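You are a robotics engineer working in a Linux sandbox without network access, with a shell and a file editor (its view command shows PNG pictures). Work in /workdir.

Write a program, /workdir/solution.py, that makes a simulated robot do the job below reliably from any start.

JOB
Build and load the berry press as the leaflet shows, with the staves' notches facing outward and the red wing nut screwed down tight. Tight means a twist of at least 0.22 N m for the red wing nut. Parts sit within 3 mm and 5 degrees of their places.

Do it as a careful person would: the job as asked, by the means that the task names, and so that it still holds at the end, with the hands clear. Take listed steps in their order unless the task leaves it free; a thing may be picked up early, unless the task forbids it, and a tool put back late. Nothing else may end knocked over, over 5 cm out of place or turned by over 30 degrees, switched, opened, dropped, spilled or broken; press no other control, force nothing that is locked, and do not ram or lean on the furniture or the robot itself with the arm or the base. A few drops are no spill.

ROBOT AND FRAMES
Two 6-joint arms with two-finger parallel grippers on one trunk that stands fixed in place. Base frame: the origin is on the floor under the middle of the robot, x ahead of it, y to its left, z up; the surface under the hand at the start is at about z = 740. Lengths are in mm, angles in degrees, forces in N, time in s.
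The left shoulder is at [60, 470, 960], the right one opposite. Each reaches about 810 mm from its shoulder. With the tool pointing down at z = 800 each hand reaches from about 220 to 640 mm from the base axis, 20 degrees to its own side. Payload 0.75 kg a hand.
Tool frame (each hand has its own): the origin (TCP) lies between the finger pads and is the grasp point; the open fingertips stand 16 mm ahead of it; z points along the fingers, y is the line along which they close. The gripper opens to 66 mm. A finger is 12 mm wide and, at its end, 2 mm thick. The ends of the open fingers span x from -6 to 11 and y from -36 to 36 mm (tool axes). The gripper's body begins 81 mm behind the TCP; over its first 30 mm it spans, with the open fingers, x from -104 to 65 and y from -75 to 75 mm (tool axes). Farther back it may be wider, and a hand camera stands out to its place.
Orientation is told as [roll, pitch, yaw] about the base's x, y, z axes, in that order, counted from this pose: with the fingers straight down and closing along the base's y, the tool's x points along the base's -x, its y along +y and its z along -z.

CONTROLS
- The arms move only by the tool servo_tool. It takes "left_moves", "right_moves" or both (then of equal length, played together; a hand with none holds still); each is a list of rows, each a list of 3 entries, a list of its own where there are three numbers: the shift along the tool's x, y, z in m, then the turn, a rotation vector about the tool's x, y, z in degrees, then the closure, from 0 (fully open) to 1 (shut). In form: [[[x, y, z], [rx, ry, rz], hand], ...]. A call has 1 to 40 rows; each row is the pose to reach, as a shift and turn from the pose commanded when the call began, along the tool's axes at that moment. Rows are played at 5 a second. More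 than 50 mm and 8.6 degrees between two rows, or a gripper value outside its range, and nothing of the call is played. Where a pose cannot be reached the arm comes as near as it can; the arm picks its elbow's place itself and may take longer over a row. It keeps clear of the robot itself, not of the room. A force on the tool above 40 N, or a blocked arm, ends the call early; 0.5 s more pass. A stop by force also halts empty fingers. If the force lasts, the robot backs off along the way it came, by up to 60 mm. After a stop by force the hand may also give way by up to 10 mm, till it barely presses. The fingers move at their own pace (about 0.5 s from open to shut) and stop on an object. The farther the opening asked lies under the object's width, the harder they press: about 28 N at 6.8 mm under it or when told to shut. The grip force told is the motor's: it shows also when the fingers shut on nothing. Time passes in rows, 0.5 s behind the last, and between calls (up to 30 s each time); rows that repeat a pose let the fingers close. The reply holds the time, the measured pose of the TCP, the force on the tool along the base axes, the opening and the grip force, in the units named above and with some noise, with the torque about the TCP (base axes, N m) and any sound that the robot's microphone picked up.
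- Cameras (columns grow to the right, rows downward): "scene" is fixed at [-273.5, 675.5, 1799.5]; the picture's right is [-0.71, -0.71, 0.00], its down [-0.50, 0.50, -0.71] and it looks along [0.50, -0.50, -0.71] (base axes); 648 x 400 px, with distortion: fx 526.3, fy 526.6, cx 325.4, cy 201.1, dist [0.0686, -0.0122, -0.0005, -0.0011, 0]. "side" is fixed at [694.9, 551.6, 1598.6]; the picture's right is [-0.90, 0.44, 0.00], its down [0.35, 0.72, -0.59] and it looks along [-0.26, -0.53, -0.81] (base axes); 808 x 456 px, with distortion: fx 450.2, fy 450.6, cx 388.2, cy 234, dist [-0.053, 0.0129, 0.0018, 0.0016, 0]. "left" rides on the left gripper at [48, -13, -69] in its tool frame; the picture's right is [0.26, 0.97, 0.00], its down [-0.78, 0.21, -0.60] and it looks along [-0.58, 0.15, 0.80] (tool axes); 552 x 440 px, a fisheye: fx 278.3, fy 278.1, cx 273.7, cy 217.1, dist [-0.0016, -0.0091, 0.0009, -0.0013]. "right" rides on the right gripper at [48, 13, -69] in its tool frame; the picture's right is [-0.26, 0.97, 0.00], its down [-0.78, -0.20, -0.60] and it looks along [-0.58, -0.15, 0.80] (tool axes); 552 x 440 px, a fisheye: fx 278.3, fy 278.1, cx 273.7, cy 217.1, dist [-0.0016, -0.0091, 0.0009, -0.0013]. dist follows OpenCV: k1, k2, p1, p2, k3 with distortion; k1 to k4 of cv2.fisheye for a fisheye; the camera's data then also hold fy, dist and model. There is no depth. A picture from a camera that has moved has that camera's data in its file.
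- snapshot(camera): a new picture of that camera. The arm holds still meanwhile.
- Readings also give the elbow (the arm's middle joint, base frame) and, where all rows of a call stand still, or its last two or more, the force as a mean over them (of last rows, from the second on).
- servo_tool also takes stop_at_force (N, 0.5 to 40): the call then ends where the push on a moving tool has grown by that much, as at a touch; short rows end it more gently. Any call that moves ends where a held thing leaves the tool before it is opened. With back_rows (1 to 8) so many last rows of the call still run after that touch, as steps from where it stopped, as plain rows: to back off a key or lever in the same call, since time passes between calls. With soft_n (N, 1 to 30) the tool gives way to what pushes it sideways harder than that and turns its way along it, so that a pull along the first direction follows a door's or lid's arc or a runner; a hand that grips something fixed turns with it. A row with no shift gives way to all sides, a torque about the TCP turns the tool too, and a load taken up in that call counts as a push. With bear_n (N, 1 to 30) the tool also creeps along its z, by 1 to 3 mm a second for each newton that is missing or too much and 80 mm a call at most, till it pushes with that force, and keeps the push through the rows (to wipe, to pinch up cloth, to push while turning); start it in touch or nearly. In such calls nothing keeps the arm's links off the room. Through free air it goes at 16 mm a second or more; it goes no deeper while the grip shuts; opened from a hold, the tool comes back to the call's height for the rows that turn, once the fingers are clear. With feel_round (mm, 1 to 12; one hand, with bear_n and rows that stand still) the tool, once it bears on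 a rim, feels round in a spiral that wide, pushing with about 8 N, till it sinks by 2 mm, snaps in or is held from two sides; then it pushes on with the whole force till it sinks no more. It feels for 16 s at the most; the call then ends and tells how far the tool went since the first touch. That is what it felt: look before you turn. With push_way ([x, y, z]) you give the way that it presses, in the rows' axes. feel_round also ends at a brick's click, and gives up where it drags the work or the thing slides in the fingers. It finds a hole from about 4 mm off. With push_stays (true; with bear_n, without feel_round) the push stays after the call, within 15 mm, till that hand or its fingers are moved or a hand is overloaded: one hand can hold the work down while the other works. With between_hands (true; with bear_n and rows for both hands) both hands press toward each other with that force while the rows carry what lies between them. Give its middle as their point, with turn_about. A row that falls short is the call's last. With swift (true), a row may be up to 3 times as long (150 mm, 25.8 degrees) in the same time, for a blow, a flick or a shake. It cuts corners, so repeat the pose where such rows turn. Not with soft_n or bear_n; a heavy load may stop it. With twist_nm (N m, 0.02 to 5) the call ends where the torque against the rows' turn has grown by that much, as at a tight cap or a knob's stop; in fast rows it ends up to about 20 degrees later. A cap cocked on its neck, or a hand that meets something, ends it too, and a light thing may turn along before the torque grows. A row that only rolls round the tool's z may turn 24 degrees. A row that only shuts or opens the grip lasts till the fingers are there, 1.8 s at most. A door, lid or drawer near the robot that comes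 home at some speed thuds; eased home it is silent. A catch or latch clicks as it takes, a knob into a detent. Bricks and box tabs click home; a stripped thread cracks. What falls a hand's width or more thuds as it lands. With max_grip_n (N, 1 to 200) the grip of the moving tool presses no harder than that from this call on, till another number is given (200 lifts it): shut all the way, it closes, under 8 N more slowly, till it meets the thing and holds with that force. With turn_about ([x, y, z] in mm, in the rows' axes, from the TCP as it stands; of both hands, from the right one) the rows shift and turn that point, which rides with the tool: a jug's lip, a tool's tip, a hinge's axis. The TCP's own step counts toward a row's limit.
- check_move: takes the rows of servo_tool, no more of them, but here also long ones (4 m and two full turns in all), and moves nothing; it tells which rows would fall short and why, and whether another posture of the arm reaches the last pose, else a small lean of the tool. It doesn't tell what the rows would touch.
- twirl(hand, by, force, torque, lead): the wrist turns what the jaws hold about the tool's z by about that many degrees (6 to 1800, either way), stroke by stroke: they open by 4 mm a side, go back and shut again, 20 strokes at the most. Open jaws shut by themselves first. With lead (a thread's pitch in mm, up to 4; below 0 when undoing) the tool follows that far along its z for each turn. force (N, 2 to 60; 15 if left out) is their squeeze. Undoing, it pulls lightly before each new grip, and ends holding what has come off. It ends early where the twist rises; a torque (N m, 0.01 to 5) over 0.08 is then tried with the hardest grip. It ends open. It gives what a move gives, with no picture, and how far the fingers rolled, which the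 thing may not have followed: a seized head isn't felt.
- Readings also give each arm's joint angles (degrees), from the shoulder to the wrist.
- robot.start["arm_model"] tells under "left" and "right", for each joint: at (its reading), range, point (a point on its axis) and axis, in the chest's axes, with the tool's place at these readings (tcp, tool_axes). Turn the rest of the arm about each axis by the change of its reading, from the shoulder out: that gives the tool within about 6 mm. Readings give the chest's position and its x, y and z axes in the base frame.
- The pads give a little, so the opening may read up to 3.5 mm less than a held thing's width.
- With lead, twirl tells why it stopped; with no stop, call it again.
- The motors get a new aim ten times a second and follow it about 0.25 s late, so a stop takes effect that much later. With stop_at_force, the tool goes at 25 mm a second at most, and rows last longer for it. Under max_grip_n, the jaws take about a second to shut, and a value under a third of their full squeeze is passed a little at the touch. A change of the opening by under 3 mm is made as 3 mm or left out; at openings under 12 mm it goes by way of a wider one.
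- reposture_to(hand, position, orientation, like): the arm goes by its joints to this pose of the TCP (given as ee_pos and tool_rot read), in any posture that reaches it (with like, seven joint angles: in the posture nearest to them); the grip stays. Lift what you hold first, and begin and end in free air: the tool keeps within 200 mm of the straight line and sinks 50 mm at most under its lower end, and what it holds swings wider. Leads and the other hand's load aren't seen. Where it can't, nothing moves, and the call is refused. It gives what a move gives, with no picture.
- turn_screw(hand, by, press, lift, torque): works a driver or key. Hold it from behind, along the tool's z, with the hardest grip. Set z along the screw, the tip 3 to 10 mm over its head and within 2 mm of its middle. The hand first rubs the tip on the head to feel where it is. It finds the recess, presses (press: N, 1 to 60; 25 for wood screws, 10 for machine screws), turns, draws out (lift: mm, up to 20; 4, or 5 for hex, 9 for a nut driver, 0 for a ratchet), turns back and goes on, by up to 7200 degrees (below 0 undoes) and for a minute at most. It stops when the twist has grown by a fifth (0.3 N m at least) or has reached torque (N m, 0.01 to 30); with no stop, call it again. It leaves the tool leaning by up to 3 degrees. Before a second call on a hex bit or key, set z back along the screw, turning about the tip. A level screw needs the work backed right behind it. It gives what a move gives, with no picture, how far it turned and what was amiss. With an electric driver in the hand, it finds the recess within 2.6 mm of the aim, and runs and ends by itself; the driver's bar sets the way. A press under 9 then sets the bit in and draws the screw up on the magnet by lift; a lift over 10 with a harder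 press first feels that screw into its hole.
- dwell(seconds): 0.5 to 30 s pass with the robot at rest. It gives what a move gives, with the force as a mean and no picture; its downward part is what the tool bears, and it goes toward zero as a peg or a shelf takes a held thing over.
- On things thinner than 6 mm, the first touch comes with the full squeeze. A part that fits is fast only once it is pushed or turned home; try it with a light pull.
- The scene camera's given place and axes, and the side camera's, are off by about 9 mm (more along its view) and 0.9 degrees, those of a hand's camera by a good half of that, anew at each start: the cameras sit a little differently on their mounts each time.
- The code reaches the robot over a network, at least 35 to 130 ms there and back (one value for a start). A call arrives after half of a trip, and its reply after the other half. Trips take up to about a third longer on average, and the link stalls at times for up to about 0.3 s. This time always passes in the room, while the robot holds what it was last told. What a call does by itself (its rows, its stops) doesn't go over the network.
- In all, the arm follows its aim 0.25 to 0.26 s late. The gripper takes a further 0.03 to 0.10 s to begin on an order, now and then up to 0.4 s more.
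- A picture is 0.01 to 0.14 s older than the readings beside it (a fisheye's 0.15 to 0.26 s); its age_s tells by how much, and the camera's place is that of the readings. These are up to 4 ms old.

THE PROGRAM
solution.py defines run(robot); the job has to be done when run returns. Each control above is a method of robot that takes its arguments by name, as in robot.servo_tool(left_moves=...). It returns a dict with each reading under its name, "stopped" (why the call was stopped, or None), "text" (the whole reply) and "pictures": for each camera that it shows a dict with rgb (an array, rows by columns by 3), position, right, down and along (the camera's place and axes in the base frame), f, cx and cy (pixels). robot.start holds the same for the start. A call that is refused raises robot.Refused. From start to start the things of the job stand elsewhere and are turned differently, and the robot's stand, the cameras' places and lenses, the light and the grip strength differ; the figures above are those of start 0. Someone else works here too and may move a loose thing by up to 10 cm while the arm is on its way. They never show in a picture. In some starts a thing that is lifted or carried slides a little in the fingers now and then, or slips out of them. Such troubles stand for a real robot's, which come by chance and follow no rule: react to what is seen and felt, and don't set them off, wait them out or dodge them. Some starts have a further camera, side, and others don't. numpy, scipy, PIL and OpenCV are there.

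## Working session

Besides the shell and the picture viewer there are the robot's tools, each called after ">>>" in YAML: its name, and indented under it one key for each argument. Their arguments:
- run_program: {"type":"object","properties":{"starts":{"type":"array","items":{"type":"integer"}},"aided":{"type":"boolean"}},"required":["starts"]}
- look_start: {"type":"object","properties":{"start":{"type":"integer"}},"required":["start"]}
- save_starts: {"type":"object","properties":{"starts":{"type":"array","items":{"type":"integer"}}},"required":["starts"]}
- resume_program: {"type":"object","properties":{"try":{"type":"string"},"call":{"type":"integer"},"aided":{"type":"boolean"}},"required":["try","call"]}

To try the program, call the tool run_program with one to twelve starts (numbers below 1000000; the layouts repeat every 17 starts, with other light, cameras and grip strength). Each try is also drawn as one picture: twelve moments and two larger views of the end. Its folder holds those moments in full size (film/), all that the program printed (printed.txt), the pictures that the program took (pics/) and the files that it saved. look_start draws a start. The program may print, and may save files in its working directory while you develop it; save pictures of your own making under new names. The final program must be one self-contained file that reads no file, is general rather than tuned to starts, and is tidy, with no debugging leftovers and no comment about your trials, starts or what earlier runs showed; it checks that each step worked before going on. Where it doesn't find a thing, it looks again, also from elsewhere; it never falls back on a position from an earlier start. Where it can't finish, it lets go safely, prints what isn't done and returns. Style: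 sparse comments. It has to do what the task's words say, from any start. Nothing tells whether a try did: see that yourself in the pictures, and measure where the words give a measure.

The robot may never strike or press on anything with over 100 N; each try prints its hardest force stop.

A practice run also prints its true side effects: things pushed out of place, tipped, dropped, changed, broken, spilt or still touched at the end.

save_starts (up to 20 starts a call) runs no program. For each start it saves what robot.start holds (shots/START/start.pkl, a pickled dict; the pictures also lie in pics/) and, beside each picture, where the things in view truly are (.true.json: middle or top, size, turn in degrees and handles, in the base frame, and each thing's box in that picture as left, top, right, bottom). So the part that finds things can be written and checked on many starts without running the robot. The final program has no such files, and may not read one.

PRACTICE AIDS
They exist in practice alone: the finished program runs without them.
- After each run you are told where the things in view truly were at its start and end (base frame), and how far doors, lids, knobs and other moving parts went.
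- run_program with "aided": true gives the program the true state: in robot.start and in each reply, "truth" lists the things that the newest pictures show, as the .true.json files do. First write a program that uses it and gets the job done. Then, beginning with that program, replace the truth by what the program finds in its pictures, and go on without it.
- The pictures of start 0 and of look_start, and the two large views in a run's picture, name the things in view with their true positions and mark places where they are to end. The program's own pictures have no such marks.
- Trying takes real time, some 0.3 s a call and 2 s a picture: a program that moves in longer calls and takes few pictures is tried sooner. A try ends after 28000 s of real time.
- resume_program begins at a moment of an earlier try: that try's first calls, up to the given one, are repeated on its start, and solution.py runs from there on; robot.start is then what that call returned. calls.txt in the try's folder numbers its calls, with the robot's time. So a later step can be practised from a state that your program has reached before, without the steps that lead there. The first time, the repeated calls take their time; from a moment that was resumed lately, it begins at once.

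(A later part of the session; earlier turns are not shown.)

>>> run_program:
  starts: [68,69,70,71]
  aided: true

```text
start 68: the program ran to its end; ended at 217 s after 105 calls; force stops 0; side effects: none; picture: runs/030_start68/film.png
truly, at the start (base frame, mm): press base middle [372.0, 18.0, 848.0], turned -84.0 degrees; oak stave middle [458.0, 373.0, 795.0], turned -63.0 degrees; oak stave middle [479.0, 334.0, 795.0], turned -63.0 degrees; oak stave middle [499.0, 295.0, 795.0], turned -63.0 degrees; oak stave middle [519.0, 255.0, 795.0], turned -63.0 degrees; oak stave middle [539.0, 216.0, 795.0], turned -63.0 degrees; oak stave middle [512.0, 400.0, 795.0], turned -63.0 degrees; oak stave middle [532.0, 361.0, 795.0], turned -63.0 degrees; oak stave middle [552.0, 322.0, 795.0], turned -63.0 degrees; oak stave middle [572.0, 283.0, 795.0], turned -63.0 degrees; oak stave middle [592.0, 244.0, 795.0], turned -63.0 degrees; green hoop middle [291.0, 272.0, 748.0], turned -82.0 degrees; pulp bag middle [336.0, -188.0, 775.0], turned -89.0 degrees; half board middle [301.0, -461.0, 760.0], turned -73.0 degrees; press block middle [383.0, -319.0, 758.0], turned 79.0 degrees; pulp bag middle [266.0, -189.0, 775.0], turned 91.0 degrees
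truly, at the end (base frame, mm): press base middle [320.0, 66.0, 848.0], turned -83.0 degrees; oak stave middle [458.0, 373.0, 795.0], turned -63.0 degrees; oak stave middle [478.0, 334.0, 795.0], turned -63.0 degrees; oak stave middle [498.0, 295.0, 795.0], turned -63.0 degrees; oak stave middle [392.0, 156.0, 754.0], turned -73.0 degrees; oak stave middle [354.0, 9.0, 838.0], turned 25.0 degrees; oak stave middle [512.0, 400.0, 795.0], turned -63.0 degrees; oak stave middle [532.0, 361.0, 795.0], turned -63.0 degrees; oak stave middle [552.0, 322.0, 795.0], turned -63.0 degrees; oak stave middle [572.0, 283.0, 795.0], turned -63.0 degrees; oak stave middle [592.0, 243.0, 795.0], turned -63.0 degrees; green hoop middle [291.0, 272.0, 748.0], turned -82.0 degrees; pulp bag middle [336.0, -188.0, 775.0], turned -89.0 degrees; half board middle [301.0, -461.0, 760.0], turned -73.0 degrees; press block middle [383.0, -319.0, 758.0], turned 79.0 degrees; pulp bag middle [266.0, -189.0, 775.0], turned 91.0 degrees
Not finished: no way was found to move the stave

start 69: the program ran to its end; ended at 705 s after 430 calls; force stops 0; side effects: none; picture: runs/030_start69/film.png
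truly, at the start (base frame, mm): press base middle [545.0, 54.0, 848.0], turned -100.0 degrees; oak stave middle [613.0, 442.0, 795.0], turned -110.0 degrees; oak stave middle [598.0, 400.0, 795.0], turned -110.0 degrees; oak stave middle [583.0, 359.0, 795.0], turned -110.0 degrees; oak stave middle [569.0, 317.0, 795.0], turned -110.0 degrees; oak stave middle [554.0, 276.0, 795.0], turned -110.0 degrees; oak stave middle [669.0, 421.0, 795.0], turned -110.0 degrees; oak stave middle [655.0, 380.0, 795.0], turned -110.0 degrees; oak stave middle [640.0, 339.0, 795.0], turned -110.0 degrees; oak stave middle [625.0, 297.0, 795.0], turned -110.0 degrees; oak stave middle [610.0, 256.0, 795.0], turned -110.0 degrees; green hoop middle [414.0, 346.0, 748.0], turned 104.0 degrees; pulp bag middle [446.0, -154.0, 775.0], turned -82.0 degrees; half board middle [366.0, -307.0, 760.0], turned -89.0 degrees; press block middle [603.0, -326.0, 758.0], turned 108.0 degrees; pulp bag middle [377.0, -164.0, 775.0], turned 98.0 degrees
truly, at the end (base frame, mm): press base middle [399.0, 134.0, 848.0], turned -99.0 degrees; oak stave middle [345.0, 142.0, 838.0], turned -99.0 degrees; oak stave middle [397.0, 195.0, 838.0], turned -171.0 degrees; oak stave middle [363.0, 177.0, 838.0], turned -135.0 degrees; oak stave middle [436.0, 189.0, 838.0], turned 153.0 degrees; oak stave middle [351.0, 105.0, 838.0], turned -63.0 degrees; oak stave middle [379.0, 77.0, 838.0], turned -27.0 degrees; oak stave middle [464.0, 161.0, 838.0], turned 117.0 degrees; oak stave middle [417.0, 71.0, 838.0], turned 9.0 degrees; oak stave middle [470.0, 122.0, 838.0], turned 81.0 degrees; oak stave middle [451.0, 88.0, 838.0], turned 45.0 degrees; green hoop middle [414.0, 346.0, 748.0], turned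 104.0 degrees; pulp bag middle [446.0, -154.0, 775.0], turned -82.0 degrees; half board middle [366.0, -307.0, 760.0], turned -89.0 degrees; press block middle [603.0, -326.0, 758.0], turned 108.0 degrees; pulp bag middle [377.0, -164.0, 775.0], turned 98.0 degrees

start 70: the program ran to its end; ended at 1936 s after 1034 calls; force stops 0; side effects: none; picture: runs/030_start70/film.png
truly, at the start (base frame, mm): press base middle [453.0, 164.0, 848.0], turned -84.0 degrees; oak stave middle [494.0, 549.0, 795.0], turned -91.0 degrees; oak stave middle [493.0, 505.0, 795.0], turned -91.0 degrees; oak stave middle [492.0, 461.0, 795.0], turned -91.0 degrees; oak stave middle [491.0, 417.0, 795.0], turned -91.0 degrees; oak stave middle [490.0, 373.0, 795.0], turned -91.0 degrees; oak stave middle [554.0, 548.0, 795.0], turned -91.0 degrees; oak stave middle [553.0, 504.0, 795.0], turned -91.0 degrees; oak stave middle [552.0, 460.0, 795.0], turned -91.0 degrees; oak stave middle [551.0, 416.0, 795.0], turned -91.0 degrees; oak stave middle [550.0, 372.0, 795.0], turned -91.0 degrees; green hoop middle [336.0, 445.0, 748.0], turned -89.0 degrees; pulp bag middle [336.0, -64.0, 775.0], turned -104.0 degrees; half board middle [371.0, -217.0, 760.0], turned -83.0 degrees; press block middle [484.0, 3.0, 758.0], turned 132.0 degrees; pulp bag middle [268.0, -47.0, 775.0], turned 76.0 degrees
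truly, at the end (base frame, mm): press base middle [440.0, 173.0, 848.0], turned -83.0 degrees; oak stave middle [524.0, 597.0, 757.0], turned 144.0 degrees; oak stave middle [474.0, 116.0, 838.0], turned 25.0 degrees; oak stave middle [494.0, 217.0, 838.0], turned 133.0 degrees; oak stave middle [402.0, 131.0, 838.0], turned -47.0 degrees; oak stave middle [503.0, 144.0, 838.0], turned 61.0 degrees; oak stave middle [510.0, 182.0, 838.0], turned 97.0 degrees; oak stave middle [308.0, 278.0, 747.0], turned 179.0 degrees; oak stave middle [461.0, 236.0, 838.0], turned 169.0 degrees; oak stave middle [586.0, 363.0, 761.0], turned -92.0 degrees; oak stave middle [436.0, 112.0, 838.0], turned -11.0 degrees; green hoop middle [336.0, 445.0, 748.0], turned -89.0 degrees; pulp bag middle [336.0, -64.0, 775.0], turned -104.0 degrees; half board middle [371.0, -217.0, 760.0], turned -83.0 degrees; press block middle [484.0, 3.0, 758.0], turned 132.0 degrees; pulp bag middle [268.0, -47.0, 775.0], turned 76.0 degrees
Not finished: no way was found to move the stave

start 71: the program ran to its end; ended at 712 s after 422 calls; force stops 3, the hardest at 40 N; side effects: none; picture: runs/030_start71/film.png
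truly, at the start (base frame, mm): press base middle [378.0, -57.0, 848.0], turned -89.0 degrees; oak stave middle [531.0, 282.0, 795.0], turned -90.0 degrees; oak stave middle [531.0, 238.0, 795.0], turned -90.0 degrees; oak stave middle [531.0, 194.0, 795.0], turned -90.0 degrees; oak stave middle [531.0, 150.0, 795.0], turned -90.0 degrees; oak stave middle [531.0, 106.0, 795.0], turned -90.0 degrees; oak stave middle [591.0, 282.0, 795.0], turned -90.0 degrees; oak stave middle [591.0, 238.0, 795.0], turned -90.0 degrees; oak stave middle [591.0, 194.0, 795.0], turned -90.0 degrees; oak stave middle [591.0, 150.0, 795.0], turned -90.0 degrees; oak stave middle [591.0, 106.0, 795.0], turned -90.0 degrees; green hoop middle [372.0, 237.0, 748.0], turned -99.0 degrees; pulp bag middle [423.0, -265.0, 775.0], turned -85.0 degrees; half board middle [264.0, -538.0, 760.0], turned 87.0 degrees; press block middle [590.0, -11.0, 758.0], turned 23.0 degrees; pulp bag middle [353.0, -271.0, 775.0], turned 95.0 degrees
truly, at the end (base frame, mm): press base middle [300.0, 45.0, 848.0], turned -87.0 degrees; oak stave middle [331.0, -13.0, 838.0], turned 21.0 degrees; oak stave middle [255.0, 80.0, 838.0], turned -123.0 degrees; oak stave middle [361.0, 11.0, 838.0], turned 58.0 degrees; oak stave middle [292.0, -15.0, 838.0], turned -15.0 degrees; oak stave middle [286.0, 104.0, 838.0], turned -159.0 degrees; oak stave middle [372.0, 48.0, 838.0], turned 93.0 degrees; oak stave middle [260.0, 5.0, 838.0], turned -51.0 degrees; oak stave middle [358.0, 85.0, 838.0], turned 130.0 degrees; oak stave middle [246.0, 42.0, 837.0], turned -87.0 degrees; oak stave middle [325.0, 106.0, 838.0], turned 165.0 degrees; green hoop middle [372.0, 237.0, 748.0], turned -99.0 degrees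; pulp bag middle [423.0, -265.0, 775.0], turned -85.0 degrees; half board middle [264.0, -538.0, 760.0], turned 87.0 degrees; press block middle [590.0, -11.0, 758.0], turned 23.0 degrees; pulp bag middle [353.0, -271.0, 775.0], turned 95.0 degrees
```

```bash
cd /workdir && ls && wc -l src/*.py && ls runs 2>/dev/null | tail -20; cat lg
```

```text
build.py
dev
lg
pics
runs
shots
solution.py
src
start0
tmp
    91 src/10_geom.py
    37 src/15_kin.py
   137 src/18_shape.py
    41 src/20_shapes.py
    27 src/22_base.py
    80 src/24_parts.py
    41 src/30_view.py
    31 src/32_colours.py
   161 src/35_fit.py
   131 src/37_find.py
    44 src/38_calib.py
   190 src/40_arm.py
   171 src/45_plan.py
   316 src/50_bench.py
   168 src/55_planner.py
   252 src/60_hands.py
   214 src/70_job.py
  2132 total
027_start56
027_start57
027_start58
027_start59
028_start60
028_start61
028_start62
028_start63
028_start64
028_start65
028_start66
028_start67
029_start68
029_start69
029_start70
029_start71
030_start68
030_start69
030_start70
030_start71
#!/bin/bash
# lg RUN [pattern] : compact log
f=$(ls -d /workdir/runs/$1* | head -1)/log.txt
grep -v '^left_\|^rig\|^  ' $f | grep -E "${2:-.}" | sed -E 's/ +/ /g; s/\[ /[/g; s/ \]/]/g; s/-0\.([] ])/0\1/g; s/\.([] ])/\1/g' | cut -c1-${W:-150}
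```

```bash
cd /workdir && cat src/70_job.py src/55_planner.py
```

```text
# ---------------------------------------------------------------- the job

TURNING = Grasp((0, 0, 15), 0, 0, 33.2, 16, pad=(0, 0, 8))
PITCH, SEATED, TWIST = 2.3, 181.2, 0.35
ROLL, RISE = 168.0, 26.0


class Builder(Handler):
    def draw_base(self):
        for _ in range(8):
            side, shift, hindrances = self.better_place()
            log('base at', offset(self.base), 'awkward', self.awkwardness(self.base[:3, 3]), 'shift', side, shift)  #D
            if shift is None:
                return
            if hindrances:
                self.carry(self.clearing(hindrances[0], shift), hindrances[0].kind)
                continue
            arm, T = self.arms[side], self.rim_grasp(side, shift)
            self.travel(arm, T @ pose(z=-60))
            if not self.check_base(arm):
                self.find_base()
                continue
            arm.open(15)
            arm.move(T @ pose(z=-24))
            arm.settle(T @ pose(z=-20), within=1)
            arm.move(T, CREEP)
            arm.close(200)
            log('rim', change(T, arm.tool))  #D
            self.drag(arm, shift)
            arm.open(13)
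            arm.sag = SAG
            arm.move(arm.tool @ pose(z=-70))
            arm.open()
            if not self.place_base(arm):
                self.find_base()

    def drag(self, arm, shift):
        """Draws the base by its rim, keeping the fingers from climbing out."""
        start, moved = arm.tool, np.zeros(3)
        aim = shifted(start, -10 * EZ)
        for _ in range(20):
            if norm(shift - moved) < 5 or arm.width < 2:
                break
            last, aim = aim, shifted(aim, (shift - moved) * min(1, 20 / norm(shift - moved)))
            arm.sag = SAG
            try:
                arm.follow(arm.line(aim, last), (3, 2), rest=0)
                aim = shifted(aim, np.clip(0.5 * (arm.force[2] - 1), -5, 5) * EZ)
            except Slipped:
                aim = shifted(start, change(start, arm.tool)[:3] * [1, 1, 0] - 8 * EZ)
            moved = change(start, arm.tool)[:3] * [1, 1, 0]
            log('drag', change(start, arm.tool), change(arm.tool, aim)[:3], arm.width, arm.force)  #D
        arm.sag = SAG
        arm.follow([joints(arm.side, shifted(start, moved))], CREEP)
        self.base = shifted(self.base, moved)

    def carry(self, move, kind):
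        if not move:
            raise Unfinished('no way was found to move the ' + kind.name)
        thing, arm, grasp, T, goal, seat = move
        log('move', arm.side, (GRASPS[kind] + RIGHTING.get(kind, [])).index(grasp), 'lean %.0f' % lean_of(T @ grasp.T @ DOWN), T[:3, 3], goal[:3, 3], bool(seat))  #D
        base, rise = self.base, clearance(thing.seat)
        if seat and seat.play and thing.seat is seat:
            goal, rise = min((goal @ pose(yaw=a) for a in range(0, 360, kind.period)), key=lambda G: gap(G, T)[1]), NUDGE
        for attempt in range(8):
            try:
                if not arm.held and (attempt or not self.pick(thing, arm, grasp, T, rise)):
                    return
                if attempt > 4 or (seat and (arm.askew or self.base is not base)):
                    done = self.set_aside(arm)
                else:
                    done = self.put(arm, goal, seat, polar(135 * attempt, 1.2 * (attempt > 0))[:2])
                if done:
                    return
            except Slipped:
                self.recover(arm)
            thing.failures[arm.side, grasp] += 0.5
        raise Unfinished('the ' + kind.name + ' could not be put down')

    def fill(self, seats):
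        """Fills seats of one kind, the farthest first, and sets again what sits badly."""
        kind, resets = seats[0].kind, Counter()
        seats = sorted(seats, key=lambda s: -norm((self.base @ s.at)[:3, 3] - SHOULDER['left']))
        for _ in range(14 + 3 * len(seats)):
            done = [t.seat for t in self.of(kind) if t.seat and (not t.amiss or resets[t.seat] > 2)]
            seat = next((s for s in seats if s not in done), None)
            if seat is None:
                return
            there = [t for t in self.of(kind) if t.seat is seat]
            resets[seat] += len(there)
            things = there or [t for t in self.of(kind) if t.seat not in seats[:seats.index(seat)]]
            if not things:
                self.find(self.missing.pop())
                continue
            lying = next((t for t in things if t.lying), None)
            if lying and kind is STAVE:
                self.study(lying)
            self.carry(self.righting(lying) if lying else self.plan(things, seat), kind)
        raise Unfinished('the ' + kind.name + ' would not go into its place')

    def hub(self, arm, nut):
        """The tool's pose on the nut that leaves the wrist the longest stroke."""
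        poses = [pose(*self.base[:2, 3], nut.T[2, 3], yaw_of(nut.T) + a) @ TURNING.T for a in (0, 180)]
        return min(poses, key=lambda T: (joints(arm.side, T)[5] - arm.offset[5] + ROLL) % 360)

    def sight_nut(self, arm, nut):
        """Measures how high the nut stands on the spindle and how it is turned."""
        pic, fits = arm.picture(), []
        for spin in (0, 60, -60):
            body = Body(NUT.parts, pose(*self.base[:2, 3], nut.T[2, 3], yaw_of(nut.T) + spin), (0.5, 0.5, 4, 1, 1, 20))
            swing(arm.view(pic), body, [[0], [0], span(6, 2), [0], [0], span(32, 4)])
            nut.T, expected = body.T, nut.T
            view, bodies = self.look(arm, {nut: (0.5, 0.5, 3, 1, 1, 6)}, True, 12, arm.view(pic))
            fits.append((bodies[nut].score, view, bodies[nut].T))
            nut.T = expected
            log('nut %.2f' % bodies[nut].score, offset(inv(self.base) @ bodies[nut].T), body.d[[2, 5]], bodies[nut].d[[2, 5]])  #D
            if bodies[nut].score > 0.45:
                break
        _, view, nut.T = max(fits, key=lambda f: f[0])
        arm.adopt(view)

    def stroke(self, arm, nut):
        """Turns the nut on as far as the wrist goes; True if the twist has risen to the mark."""
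        arm.roll(joints(arm.side, self.hub(arm, nut))[5] - (arm.q + arm.offset)[5], 23)
        self.sight_nut(arm, nut)
        goal = self.hub(arm, nut)
        spin = joints(arm.side, goal)[5] - (arm.q + arm.offset)[5]
        if abs(spin) > 5:
            arm.roll(spin, 23)
        arm.settle(goal @ pose(z=-RISE), within=1)
        arm.move(goal, GENTLE)
        arm.settle(goal, within=1)
        arm.close(200)
        start, tight = arm.q[5], False
        try:
            if abs(arm.width - TURNING.width) < 4:
                arm.roll(ROLL - start, 3 if nut.T[2, 3] < TABLE + SEATED + 4 else 12, twist_nm=TWIST)
        except Slipped as why:
            tight = 'torque' in str(why)
        log('stroke', arm.q[5] - start, arm.width, change(goal, arm.tool)[:3], arm.force, arm.reply[arm.side + '_wrist_torque'], tight)  #D
        nut.T = shifted(nut.T @ pose(yaw=start - arm.q[5]), PITCH * (start - arm.q[5]) / 360 * EZ)
        if not arm.synced:
            arm.sync()
        arm.ease()
        arm.open(TURNING.opening)
        arm.move(shifted(arm.tool, RISE * EZ), (10, 3), rest=0)
        return tight

    def screw(self):
        nut, = self.of(NUT)
        arm = min(self.arms.values(), key=lambda arm: norm((self.base[:3, 3] - SHOULDER[arm.side])[:2]))
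        arm.open(TURNING.opening)
        self.travel(arm, lean_to_reach(arm.side, self.hub(arm, nut) @ pose(z=-RISE), np.zeros(3)))
        stops = 0
        for _ in range(30):
            try:
                stops = (stops + 1) * (self.stroke(arm, nut) and nut.T[2, 3] < TABLE + SEATED + 4)
                if stops == 2:
                    self.sight_nut(arm, nut)  #D
                    return
            except Slipped:
                self.recover(arm)
        raise Unfinished('the wing nut would not come tight')

    def persist(self, step, *arguments):
        """Takes a step up again after a move of it was cut short."""
        for attempt in range(4):
            try:
                if attempt and self.busy:
                    self.recover(self.busy)
                    if self.busy.held and not self.set_aside(self.busy):
                        continue
                return step(*arguments)
            except Slipped as reason:
                why = reason
        raise Unfinished('the arm was stopped: %s' % why)

    def build(self):
        for step in (self.survey, self.draw_base):
            if step.__name__ in self.__dict__.setdefault('passed', []): continue  #D
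            self.persist(step)
            self.passed.append(step.__name__); mark(self, step.__name__)  #D
        for kind, seats in SEATS.items():
            self.persist(self.fill, seats)
            if kind is BOARD:
                self.of(HOOP)[0].amiss = True
                self.persist(self.fill, SEATS[HOOP])
            mark(self, seats[0].kind.name)  #D
        self.persist(self.screw)

    def leave(self):
        """Lets go of what is held and takes the hands away."""
        arm = self.busy
        for _ in range(3 if arm else 0):
            try:
                if arm.held:
                    arm.move(shifted(arm.tool, self.relief(arm.held).drop(apply(arm.tool @ arm.grip, arm.held.kind.shape.skin(4))) * -EZ), CREEP)
                    self.release(arm, arm.width + 8)
                return self.park(arm)
            except Slipped:
                arm.sync()
                arm.open(arm.width + 8)


def run(robot):
    builder = Builder(robot)
    builder = revive(builder)  #D
    try:
        builder.build()
    except Unfinished as reason:
        print('Not finished:', reason)
    builder.leave()


# ---------------------------------------------------------------- choosing moves

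def clearance(seat):
    """How far a part has to rise to be free."""
    return seat.depth + 5 if seat else 20


def handiness(shoulder, origin, p):
    """What it costs to use a place of the table for something that comes from the origin."""
    return norm(p - origin) + 3 * abs(norm((p - shoulder)[:2]) - 430)


def cheapest(ways, count):
    """The best few of some ways to hold a part, for each arm."""
    ranked = sorted(ways, key=lambda key: ways[key][0] + key[1].cost)
    return [key for side in SHOULDER for key in [key for key in ranked if key[0] == side][:count]]


class Planner(Bench):
    @staticmethod
    def holds(kind, T, relief, rise, how=station):
        """Cost and pose for each arm and grasp that can hold a part there."""
        found = {(side, grasp): how(side, kind, T, grasp, relief, rise) for side in SHOULDER for grasp in GRASPS[kind]}
        return {key: value for key, value in found.items() if value[0] < np.inf}

    def takes(self, thing):
        """The ways to take a part from where it is."""
        relief = self.relief(thing)
        found = self.holds(thing.kind, thing.T, relief, clearance(thing.seat))
        if thing.kind is BLOCK and not thing.seat and min([cost for cost, _ in found.values()], default=np.inf) > 4:
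            askew = self.holds(BLOCK, thing.T, relief, clearance(None), skewed)
            found = {key: value for key, value in askew.items() if key[1].width < 30} | found
        return found

    def spots(self, kind, relief, order, tight=False):
        """Free poses on the table, in the order of a cost of their places."""
        nearest = max(self.front + (10 if tight else kind.radius - 10), 245)
        places = [np.array([x, y, TABLE]) for x in np.arange(nearest, 640, 20) for y in range(-560, 561, 20)]
        cloud = apply(kind.parts[0][1], kind.shape.skin(4)) * [1, 1, 0]
        for p in sorted(places, key=order)[:500]:
            for yaw in range(0, kind.period, 45):
                if relief.room(apply(pose(*p, yaw), cloud)) >= (7.5 if tight else 12):
                    yield pose(*p, yaw)

    def halts(self, thing, seat, relief):
        """Where a part may be put down to be taken up anew: the pose, the seat if it is one, and what that costs."""
        for other in SEATS[thing.kind]:
            if other is not seat and all(t.seat is not other for t in self.things):
                yield self.base @ other.at, other, 7 if other.play else 3
        for tight in (False, True):
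            for T in self.spots(thing.kind, relief, lambda p: max(norm((p - s)[:2]) for s in SHOULDER.values()), tight):
                yield T, None, (20 if thing.kind is STAVE else 3) + 10 * tight

    def righting(self, thing):
        """A move that stands a lying part up, or else lays it down so that this can be done."""
        kind, relief = thing.kind, self.relief(thing)
        down = np.round(thing.T[2, :3])
        rest = turn(Rotation.align_vectors([EZ], [down])[0].as_rotvec(degrees=True)) @ pose(*-kind.middle)
        laid = Kind(kind.name, kind.shape, 360, TABLE, [shifted(rest, -apply(rest, kind.shape.skin(4))[:, 2].min() * EZ)])

        def costs(side, T, grasps):
            found = {grasp: rate(side, T @ grasp.T, grasp.opening, relief, clearance(None)) + grasp.cost for grasp in grasps}
            return {grasp: cost for grasp, cost in found.items() if cost < np.inf}
        steep, options = [grasp for grasp in RIGHTING[kind] if lean_of(grasp.T @ DOWN) < 65], []
        for side, target in product(SHOULDER, (kind, laid)):
            picks = costs(side, thing.T, steep if target is kind else RIGHTING[kind])
            order = partial(handiness, SHOULDER[side], thing.T[:3, 3])
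            for T in islice(self.spots(target, relief, order), 400 if picks else 0):
                goal = T @ target.parts[0][1]
                ends = costs(side, goal, sorted(picks, key=picks.get)[:6])
                onward = 0 if target is kind else 6 + min(costs(side, goal, steep).values(), default=np.inf) if ends else np.inf
                options += [(picks[grasp] + cost + onward + 2 * thing.failures[side, grasp], thing, self.arms[side], grasp, thing.T, goal, None)
                            for grasp, cost in ends.items()]
        best = min(options, key=lambda o: o[0], default=[np.inf])
        log('RIGHT', kind.name, 'cost %.1f' % best[0], len(options), best[0] < np.inf and lean_of(best[5]))  #D
        return best[1:] if best[0] < np.inf else None

    def plan(self, things, seat):
        """The next move toward filling a seat: thing, arm, grasp, the thing's pose, its goal and the seat there."""
        kind, picks, options = seat.kind, {thing: self.takes(thing) for thing in things}, []
        if kind is STAVE:
            awkward = [t for t in things if picks[t] and min(cost + key[1].cost * 9 for key, (cost, _) in picks[t].items()) > 9]
            things = [t for t in things if t.seat] or awkward or things
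        relief = self.relief(*things[:len(things) == 1], *[t for t in things if t.seat is seat])
        if kind is HOOP:
            relief = self.relief(*things, *self.of(STAVE))
        ends = self.holds(kind, self.base @ seat.at, relief, clearance(seat), partial(station, period=15) if kind is NUT else station)

        def pair(thing, places, then, there):
            for key in picks[thing].keys() & places.keys():
                cost = picks[thing][key][0] + places[key][0] + key[1].cost + then + 2 * thing.failures[key]
                options.append((cost, thing, self.arms[key[0]], key[1], picks[thing][key][1], places[key][1], there))
        for thing in things:
            pair(thing, ends, 0, seat)
        if ends and min([o[0] for o in options], default=99) > (8 if seat.narrow else 11):
            thing = min(things, key=lambda t: min([cost for cost, _ in picks[t].values()], default=np.inf))
            first, last = cheapest(picks[thing], 12), cheapest(ends, 12)
            relief, enough = self.relief(thing), len(options) + 100
            for T, there, extra in self.halts(thing, seat, relief) if first else ():
                rise = clearance(there)
                onward = min(station(side, kind, T, grasp, relief, rise)[0] + ends[side, grasp][0] + grasp.cost for side, grasp in last)
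                if onward < np.inf:
                    places = {key: station(key[0], kind, T, key[1], relief, rise) for key in (picks[thing] if there else first)}
                    pair(thing, {key: place for key, place in places.items() if place[0] < np.inf}, onward + extra, there)
                if len(options) > enough:
                    break
        best = min(options, key=lambda o: o[0], default=[np.inf])
        log('plan', kind.name, SEATS[kind].index(seat), 'cost %.1f' % best[0], len(ends), [len(p) for p in picks.values()])  #D
        return best[1:] if best[0] < np.inf else None

    @staticmethod
    def awkwardness(p):
        """About how many extra moves the job takes with the base at this point."""
        left, right = (norm((p - SHOULDER[side])[:2]) for side in ('left', 'right'))
        ring = np.array([p + polar(a, 62) for a in range(0, 360, 18)])
        far = [np.linalg.norm((ring - SHOULDER[side])[:, :2], axis=1) > 564 for side in ('left', 'right')]
        if min(left, right) > 530 or (far[0] & far[1]).any():
            return 100 + min(left, right) / 100
        return far[0].sum() * 0.6 + np.clip((right - 570) / 16, 0, 7)

    def better_place(self):
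        """A pull on the base that pays, if any: the arm, the shift, and the parts that lie in the way."""
        here = self.base[:3, 3]
        movable = [t for t in self.things if t.kind not in (STAVE, BAG)]
        fixed = np.vstack([t.points()[::5] for t in self.things + self.fixtures if t not in movable] + [self.walls])
        trees = [cKDTree(P[:, :2]) for P in [fixed] + [t.points()[::5] for t in movable]]
        feet = np.vstack([BASE.skin(4), SPOUT.skin(4)]) @ self.base[:3, :3].T
        feet = feet[np.linalg.norm(feet[:, :2], axis=1) > 100][::4, :2]

        def room(p):
            return np.array([min(tree.query(feet + p[:2])[0].min(), tree.query(p[:2])[0] - 98) for tree in trees])
        needed, best = np.minimum(room(here) - 1, 12), (self.awkwardness(here), None, None, [])
        for side, aslant, length in product(SHOULDER, span(24, 6), range(20, 200, 10)):
            shift = polar(heading(SHOULDER[side] - here) + aslant, length)
            goal = here + shift
            cost = max(self.awkwardness(goal + polar(a, 7)) for a in (-45, 45)) + 1 + length / 120 + (aslant / 14) ** 2
            if cost >= best[0] or goal[0] < min(self.front + 100, here[0]) or room(goal)[0] < 18:
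                continue
            blocked = (room(goal) < 18) | (np.array([room(p) for p in np.linspace(here, goal, 10)]) < needed).any(0)
            cost += 2.5 * blocked.sum()
            if not blocked[0] and cost < best[0] and self.rim_grasp(side, shift) is not None:
                best = cost, side, shift, [t for t, b in zip(movable, blocked[1:]) if b]
        return best[1:]

    def clearing(self, thing, shift):
        """A move that takes a part out of the way of the base."""
        kind, relief = thing.kind, self.relief(thing)
        picks = self.takes(thing)
        first = sorted(picks, key=lambda key: picks[key][0] + key[1].cost)[:10]
        track = np.linspace(self.base[:3, 3], self.base[:3, 3] + shift, 10)
        home = SHOULDER[min(SHOULDER, key=lambda side: norm(thing.T[:3, 3] - SHOULDER[side]))]

        def order(p):
            close = np.linalg.norm(track - p, axis=1).min() < 145 + kind.radius
            return norm(p - thing.T[:3, 3]) + 3 * max(0, abs(norm((p - home)[:2]) - 430) - 110) + 1e4 * close
        for T in self.spots(kind, relief, order):
            for side, grasp in first:
                cost, goal = station(side, kind, T, grasp, relief, clearance(None))
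                if cost < 3.5:
                    return thing, self.arms[side], grasp, picks[side, grasp][1], goal, None
        return None

    def rim_grasp(self, side, shift):
        """A tool pose on the base's rim from which an arm can draw it that way."""
        poses = [pose(*self.base[:3, 3], heading(shift)) @ Grasp((94.2, 0, 59.5), yaw, 0, 5).T for yaw in (90, 270)]
        return next((T for T in poses if reachable(side, T) and reachable(side, shifted(T, 1.3 * shift))), None)
```

```bash
cd /workdir && cat src/60_hands.py
```

```text
# ---------------------------------------------------------------- handling

GENTLE = (7, 3)
NUDGE = 3.0
SLACK = {BAG: 6, HOOP: 4}  # the fingers may open no wider between these and the staves


class Snagged(Exception):
    """The held part can't go on into its seat as it is."""


class Handler(Planner):
    rack_known = False

    def roomy(self, arm, T):
        return self.relief().room(apply(T, hand_cloud(arm.side, OPEN))) >= 7.5

    def pick(self, thing, arm, grasp, T, rise):
        """Looks at a part from just behind the grasp and takes it; False if it isn't as expected."""
        kind, twist = thing.kind, inv(thing.T) @ T
        hover = T @ grasp.T @ pose(z=-BACK)
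        opening = OPEN if abs(wrap(yaw_of(twist), kind.period)) > 1 else grasp.opening
        wide = OPEN if self.roomy(arm, hover) else opening
        if abs(arm.width - wide) > 4:
            arm.open(wide)
        self.travel(arm, hover)
        if not self.sight(arm, thing) or max(gap(T, thing.T @ twist)) > 12:
            thing.failures[arm.side, grasp] += 0.5
            return False
        if thing.amiss and not thing.seat.rejects(inv(self.base) @ thing.T):
            log('fine after all', kind.name, thing.seat.error(inv(self.base) @ thing.T), true_error(self, thing))  #D
            thing.amiss = False
            return False
        goal = thing.T @ twist @ grasp.entry
        near = goal @ pose(z=-28)
        arm.closure = 1 - opening / OPEN
        arm.follow(arm.line(goal @ pose(z=-38)) + arm.line(near, goal @ pose(z=-38)))
        arm.settle(near, within=1.2)
        arm.move(goal, GENTLE)
        arm.settle(goal, within=1.8)
        arm.close(200)
        log('gripped', arm.width, grasp.width, arm.squeeze, change(goal, arm.tool))  #D
        if kind is STAVE and grasp.width < 12 < arm.width < 15:
            arm.open(17)
            arm.move(shifted(arm.tool, 5 * EZ), GENTLE)
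            arm.close(200)
            log('gripped again', arm.width, change(goal, arm.tool))  #D
        if not -4.5 < arm.width - grasp.width < 3.5:
            thing.failures[arm.side, grasp] += 1
            self.release(arm, opening)
            return False
        off = offset(inv(arm.tool) @ thing.T @ twist @ grasp.T) * [1, 0, 1, 0, 1, 0]
        arm.held, arm.grasp, arm.grip, arm.girth = thing, grasp, motion(off) @ inv(grasp.T), arm.width
        thing.seat, thing.amiss = None, False
        arm.move(shifted(arm.tool, rise * EZ), GENTLE, rest=0)
        return True

    def sight(self, arm, thing):
        """Measures a part's pose from near by; False if it isn't there."""
        kind = thing.kind
        mates = [t for t in self.of(kind) if norm(t.T[:3, 3] - thing.T[:3, 3]) < 110 and bool(t.seat) == bool(thing.seat)]
        doubt = (1.5, 1.5, 0.5, 1, 1, 3) if thing.seat else (1.5, 1.5, 0, 1, 1, 2) if kind is STAVE else (6, 6, 0, 0, 0, 6)
        view, bodies = self.look(arm, {t: TUMBLED if t.lying else doubt for t in mates}, bool(thing.seat), 26)
        if kind is STAVE and not self.rack_known:
            self.rack_known = True
            self.flip_staves()
            flipped = self.look(arm, {t: doubt for t in mates}, False, 26, arm.view(view.pic))[1]
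            log('rack', [round(sum(b[t].score for t in mates), 1) for b in (bodies, flipped)])  #D
            if sum(flipped[t].score - bodies[t].score for t in mates) > 0:
                return False
            self.flip_staves()
        good = merit(view, bodies[thing])
        log('sight', kind.name, 'score %.2f merit %.2f' % (bodies[thing].score, good), bodies[thing].d, change(arm.tool, view.tool))  #D
        if bodies[thing].score < 0.35 or (good < 0.08 and not thing.seat):
            if not thing.seat or bodies[thing].score < 0.25:
                self.lose(thing)
            return False
        arm.adopt(view)
        thing.T = bodies[thing].T
        return True

    def flip_staves(self):
        for thing in self.of(STAVE):
            thing.T = thing.T @ pose(yaw=180)

    def aim(self, arm, goal, seat, reach=6):
        """Looks at the held part and its seat; returns the tool pose that puts the one in the other."""
        doubts = {t: (0.7, 0.7, 0.5, 0.7, 0.7, 1) for t in self.things if t.seat and seat.kind not in (BAG, STAVE)}
        if not self.register(arm, doubts, reach):
            self.find_base()
            raise Snagged
        arm.bias = 0.8 * arm.bias + 0.2 * arm.offset
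        if arm.askew:
            raise Snagged
        return goal @ inv(arm.grip)

    def align(self, arm, goal, seat, height):
        """Steadies the held part that high over its goal, by eye; returns the tool pose at the goal."""
        for _ in range(3):
            T = goal @ inv(arm.grip)
            arm.settle(lean_to_reach(arm.side, shifted(T, height * EZ), arm.grip[:3, 3]), arm.grip[:3, 3], 0.7)
            T = self.aim(arm, goal, seat)
            d = arm.miss(shifted(T, height * EZ), arm.grip[:3, 3])
            log('gate', d)  #D
            if norm(d[:2]) < 1.1 and norm(d[3:]) < 2.2:
                break
        return T

    def present(self, arm, goal, seat, stray):
        """Brings the held part to rest just over the mouth of its seat; returns the tool pose under it at the goal's level."""
        frame, depth, gate = self.base @ seat.at, seat.depth, 8 if seat.narrow else 4
        start, goal = (frame @ shift @ inv(frame) @ goal for shift in (seat.aside, seat.mouth @ pose(*stray)))
        self.travel(arm, lean_to_reach(arm.side, shifted(start @ inv(arm.grip), (depth + 16) * EZ), arm.grip[:3, 3]))
        T = self.aim(arm, goal, seat, 16)
        over, low = (lean_to_reach(arm.side, shifted(T, (depth + h) * EZ), arm.grip[:3, 3]) for h in (14, gate))
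        arm.follow(arm.line(over) + arm.line(low, over), GENTLE)
        return self.align(arm, goal, seat, depth + gate)

    @staticmethod
    def sink(arm, T, height, most=np.inf):
        """Lowers the held part straight down to that height over its goal; returns the height it has reached."""
        arm.move(shifted(arm.tool, max(arm.miss(T, arm.grip[:3, 3])[2] + height, -most) * EZ), CREEP, rest=1)
        log('sunk to', height, arm.miss(T, arm.grip[:3, 3]), arm.force)  #D
        return -arm.miss(T, arm.grip[:3, 3])[2]

    def creep(self, arm, T, height):
        """Lowers the held part in small steps, and keeps it on its line."""
        for _ in range(int((-arm.miss(T, arm.grip[:3, 3])[2] - height) / 3) + 2):
            reached = self.sink(arm, T, height, 3)
            if reached < height + 1:
                break
            arm.steer(shifted(T, reached * EZ), arm.grip[:3, 3], 0.7)

    def lower(self, arm, goal, seat, stray):
        """Takes the held part down to its goal."""
        if seat.play and max(gap(arm.tool @ arm.grip, goal)) < 12:
            return self.bed(arm, goal, seat, NUDGE)
        T = self.present(arm, goal, seat, stray)
        grip = arm.grip
        if seat.narrow:
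            self.creep(arm, T, seat.depth - 1)
        for height in seat.stages:
            reached = self.sink(arm, T, height)
            if reached > height + 7:
                raise Snagged
            if seat.kind is BOARD:
                self.look(arm)
                if gap(grip, arm.grip)[1] > 5:
                    raise Snagged
                arm.steer(shifted(T, reached * EZ), arm.grip[:3, 3], 0.9)
        if seat.play and not seat.fall:
            self.bed(arm, goal, seat, min(seat.stages) - 1)
        elif not any(self.sink(arm, T, seat.fall - 2) < seat.fall + limit for limit in (1.5, 4.5)):
            raise Snagged

    def bed(self, arm, goal, seat, height):
        """The last millimetres into a seat that doesn't guide the part."""
        T = self.align(arm, goal, seat, height)
        height = self.sink(arm, T, 0.5)
        if height > 4.5:
            raise Snagged
        arm.settle(shifted(T, height * EZ), arm.grip[:3, 3], 0.8)

    def stand(self, arm, goal):
        """Takes the held part down to a place on the table."""
        T, point = goal @ inv(arm.grip), arm.grip[:3, 3]
        self.travel(arm, lean_to_reach(arm.side, shifted(T, 18 * EZ), point))
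        arm.settle(lean_to_reach(arm.side, shifted(T, 8 * EZ), point), point, 3)
        if not any(self.sink(arm, T, -2) < limit for limit in (1.5, 14)):
            raise Snagged

    def put(self, arm, goal, seat, stray=(0, 0)):
        """Sets the held part down; where it hangs, backs off and returns False."""
        thing = arm.held
        try:
            if seat:
                self.lower(arm, goal, seat, stray)
            else:
                self.stand(arm, goal)
        except Snagged:
            log('SNAGGED', gap(inv(arm.grasp.T), arm.grip))  #D
            arm.sag, low = SAG, apply(arm.tool @ arm.grip, thing.kind.shape.skin(4))[:, 2].min()
            arm.move(shifted(arm.tool, max(0, goal[2, 3] + clearance(seat) + 5 - low) * EZ), GENTLE)
            return False
        thing.T, thing.seat = goal, seat
        self.release(arm, min(arm.width + SLACK.get(thing.kind, OPEN), arm.grasp.opening + 2))
        if seat:
            self.inspect(arm, thing)
        return True

    def set_aside(self, arm):
        """Puts the held part on a free spot of the table."""
        kind, relief, grasp = arm.held.kind, self.relief(arm.held), copy(arm.grasp)
        for grasp.T, most in product((inv(arm.grip), arm.grasp.T), (4, 12)):
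            for T in self.spots(kind, relief, partial(handiness, SHOULDER[arm.side], arm.tool[:3, 3])):
                cost, goal = station(arm.side, kind, T, grasp, relief, clearance(None))
                if cost < most + (lean_of(grasp.T @ DOWN) / 30) ** 2:
                    arm.grip = inv(grasp.T)
                    return self.put(arm, goal, None)
        return False

    def release(self, arm, opening):
        arm.ease()
        arm.open(opening)
        hover = arm.tool @ pose(z=-BACK)
        arm.move(hover, (10, 3), rest=0)
        if self.roomy(arm, hover):
            arm.open()

    def inspect(self, arm, thing):
        """Measures how a part and its mate sit in their seats, and marks those that have to be set again."""
        pic = arm.picture()
        view, bodies = self.look(arm, {thing: (2, 2, 3, 3, 3, 3)}, True, 12, arm.view(pic))
        error = thing.seat.error(inv(self.base) @ bodies[thing].T)
        log('PLACED', thing.kind.name, 'score %.2f' % bodies[thing].score, error)  #D
        mates = [thing]
        if thing.seat.play and error[2] < 4:
            mates = [t for t in self.of(thing.kind) if t.seat]
            for t in mates:
                t.T = pose(*t.T[:2, 3], TABLE + t.seat.at[2, 3], yaw_of(t.T))
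            view, bodies = self.look(arm, {t: (2, 2, 0, 0, 0, 3) for t in mates}, True, 12, arm.view(pic))
        arm.adopt(view)
        for t in mates:
            if t is thing or bodies[t].score > 0.55:
                t.T = bodies[t].T
                t.amiss = t.seat.rejects(inv(self.base) @ t.T) or bodies[t].score < 0.3
            log('seated' if t is thing else 'mate', t.kind.name, 'score %.2f' % bodies[t].score, t.seat.error(inv(self.base) @ t.T), 'AMISS' * bool(t.amiss), true_error(self, t))  #D

    def recover(self, arm):
        """After a move that was cut short: lifts the hand clear, and finds the part again if it has fallen."""
        thing = arm.held
        dropped = thing and arm.width < arm.girth / 2
        log('RECOVER', thing and thing.kind.name, 'held' * bool(arm.held), 'dropped' * bool(dropped), arm.tool[:3, 3], arm.width)  #D
        arm.sync()
        if dropped:
            T, arm.held = arm.tool @ arm.grip, None
            free = [seat for seat in SEATS[thing.kind] if all(t.seat is not seat for t in self.things)]
            thing.seat = next((seat for seat in free if norm((T - self.base @ seat.at)[:2, 3]) < 15), None)
            thing.T = pose(*T[:2, 3], TABLE + thing.seat.at[2, 3] if thing.seat else thing.kind.level, yaw_of(T))
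        elif not arm.held:
            arm.open(max(arm.width, 14))
        arm.move(lean_to_reach(arm.side, shifted(arm.tool, 30 * EZ), np.zeros(3)), GENTLE)
        if dropped:
            arm.move(lean_to_reach(arm.side, shifted(arm.tool, 40 * EZ), np.zeros(3)))
            arm.open()
            if thing.seat:
                self.inspect(arm, thing)
                thing.amiss = True
            else:
                self.lose(thing)
```

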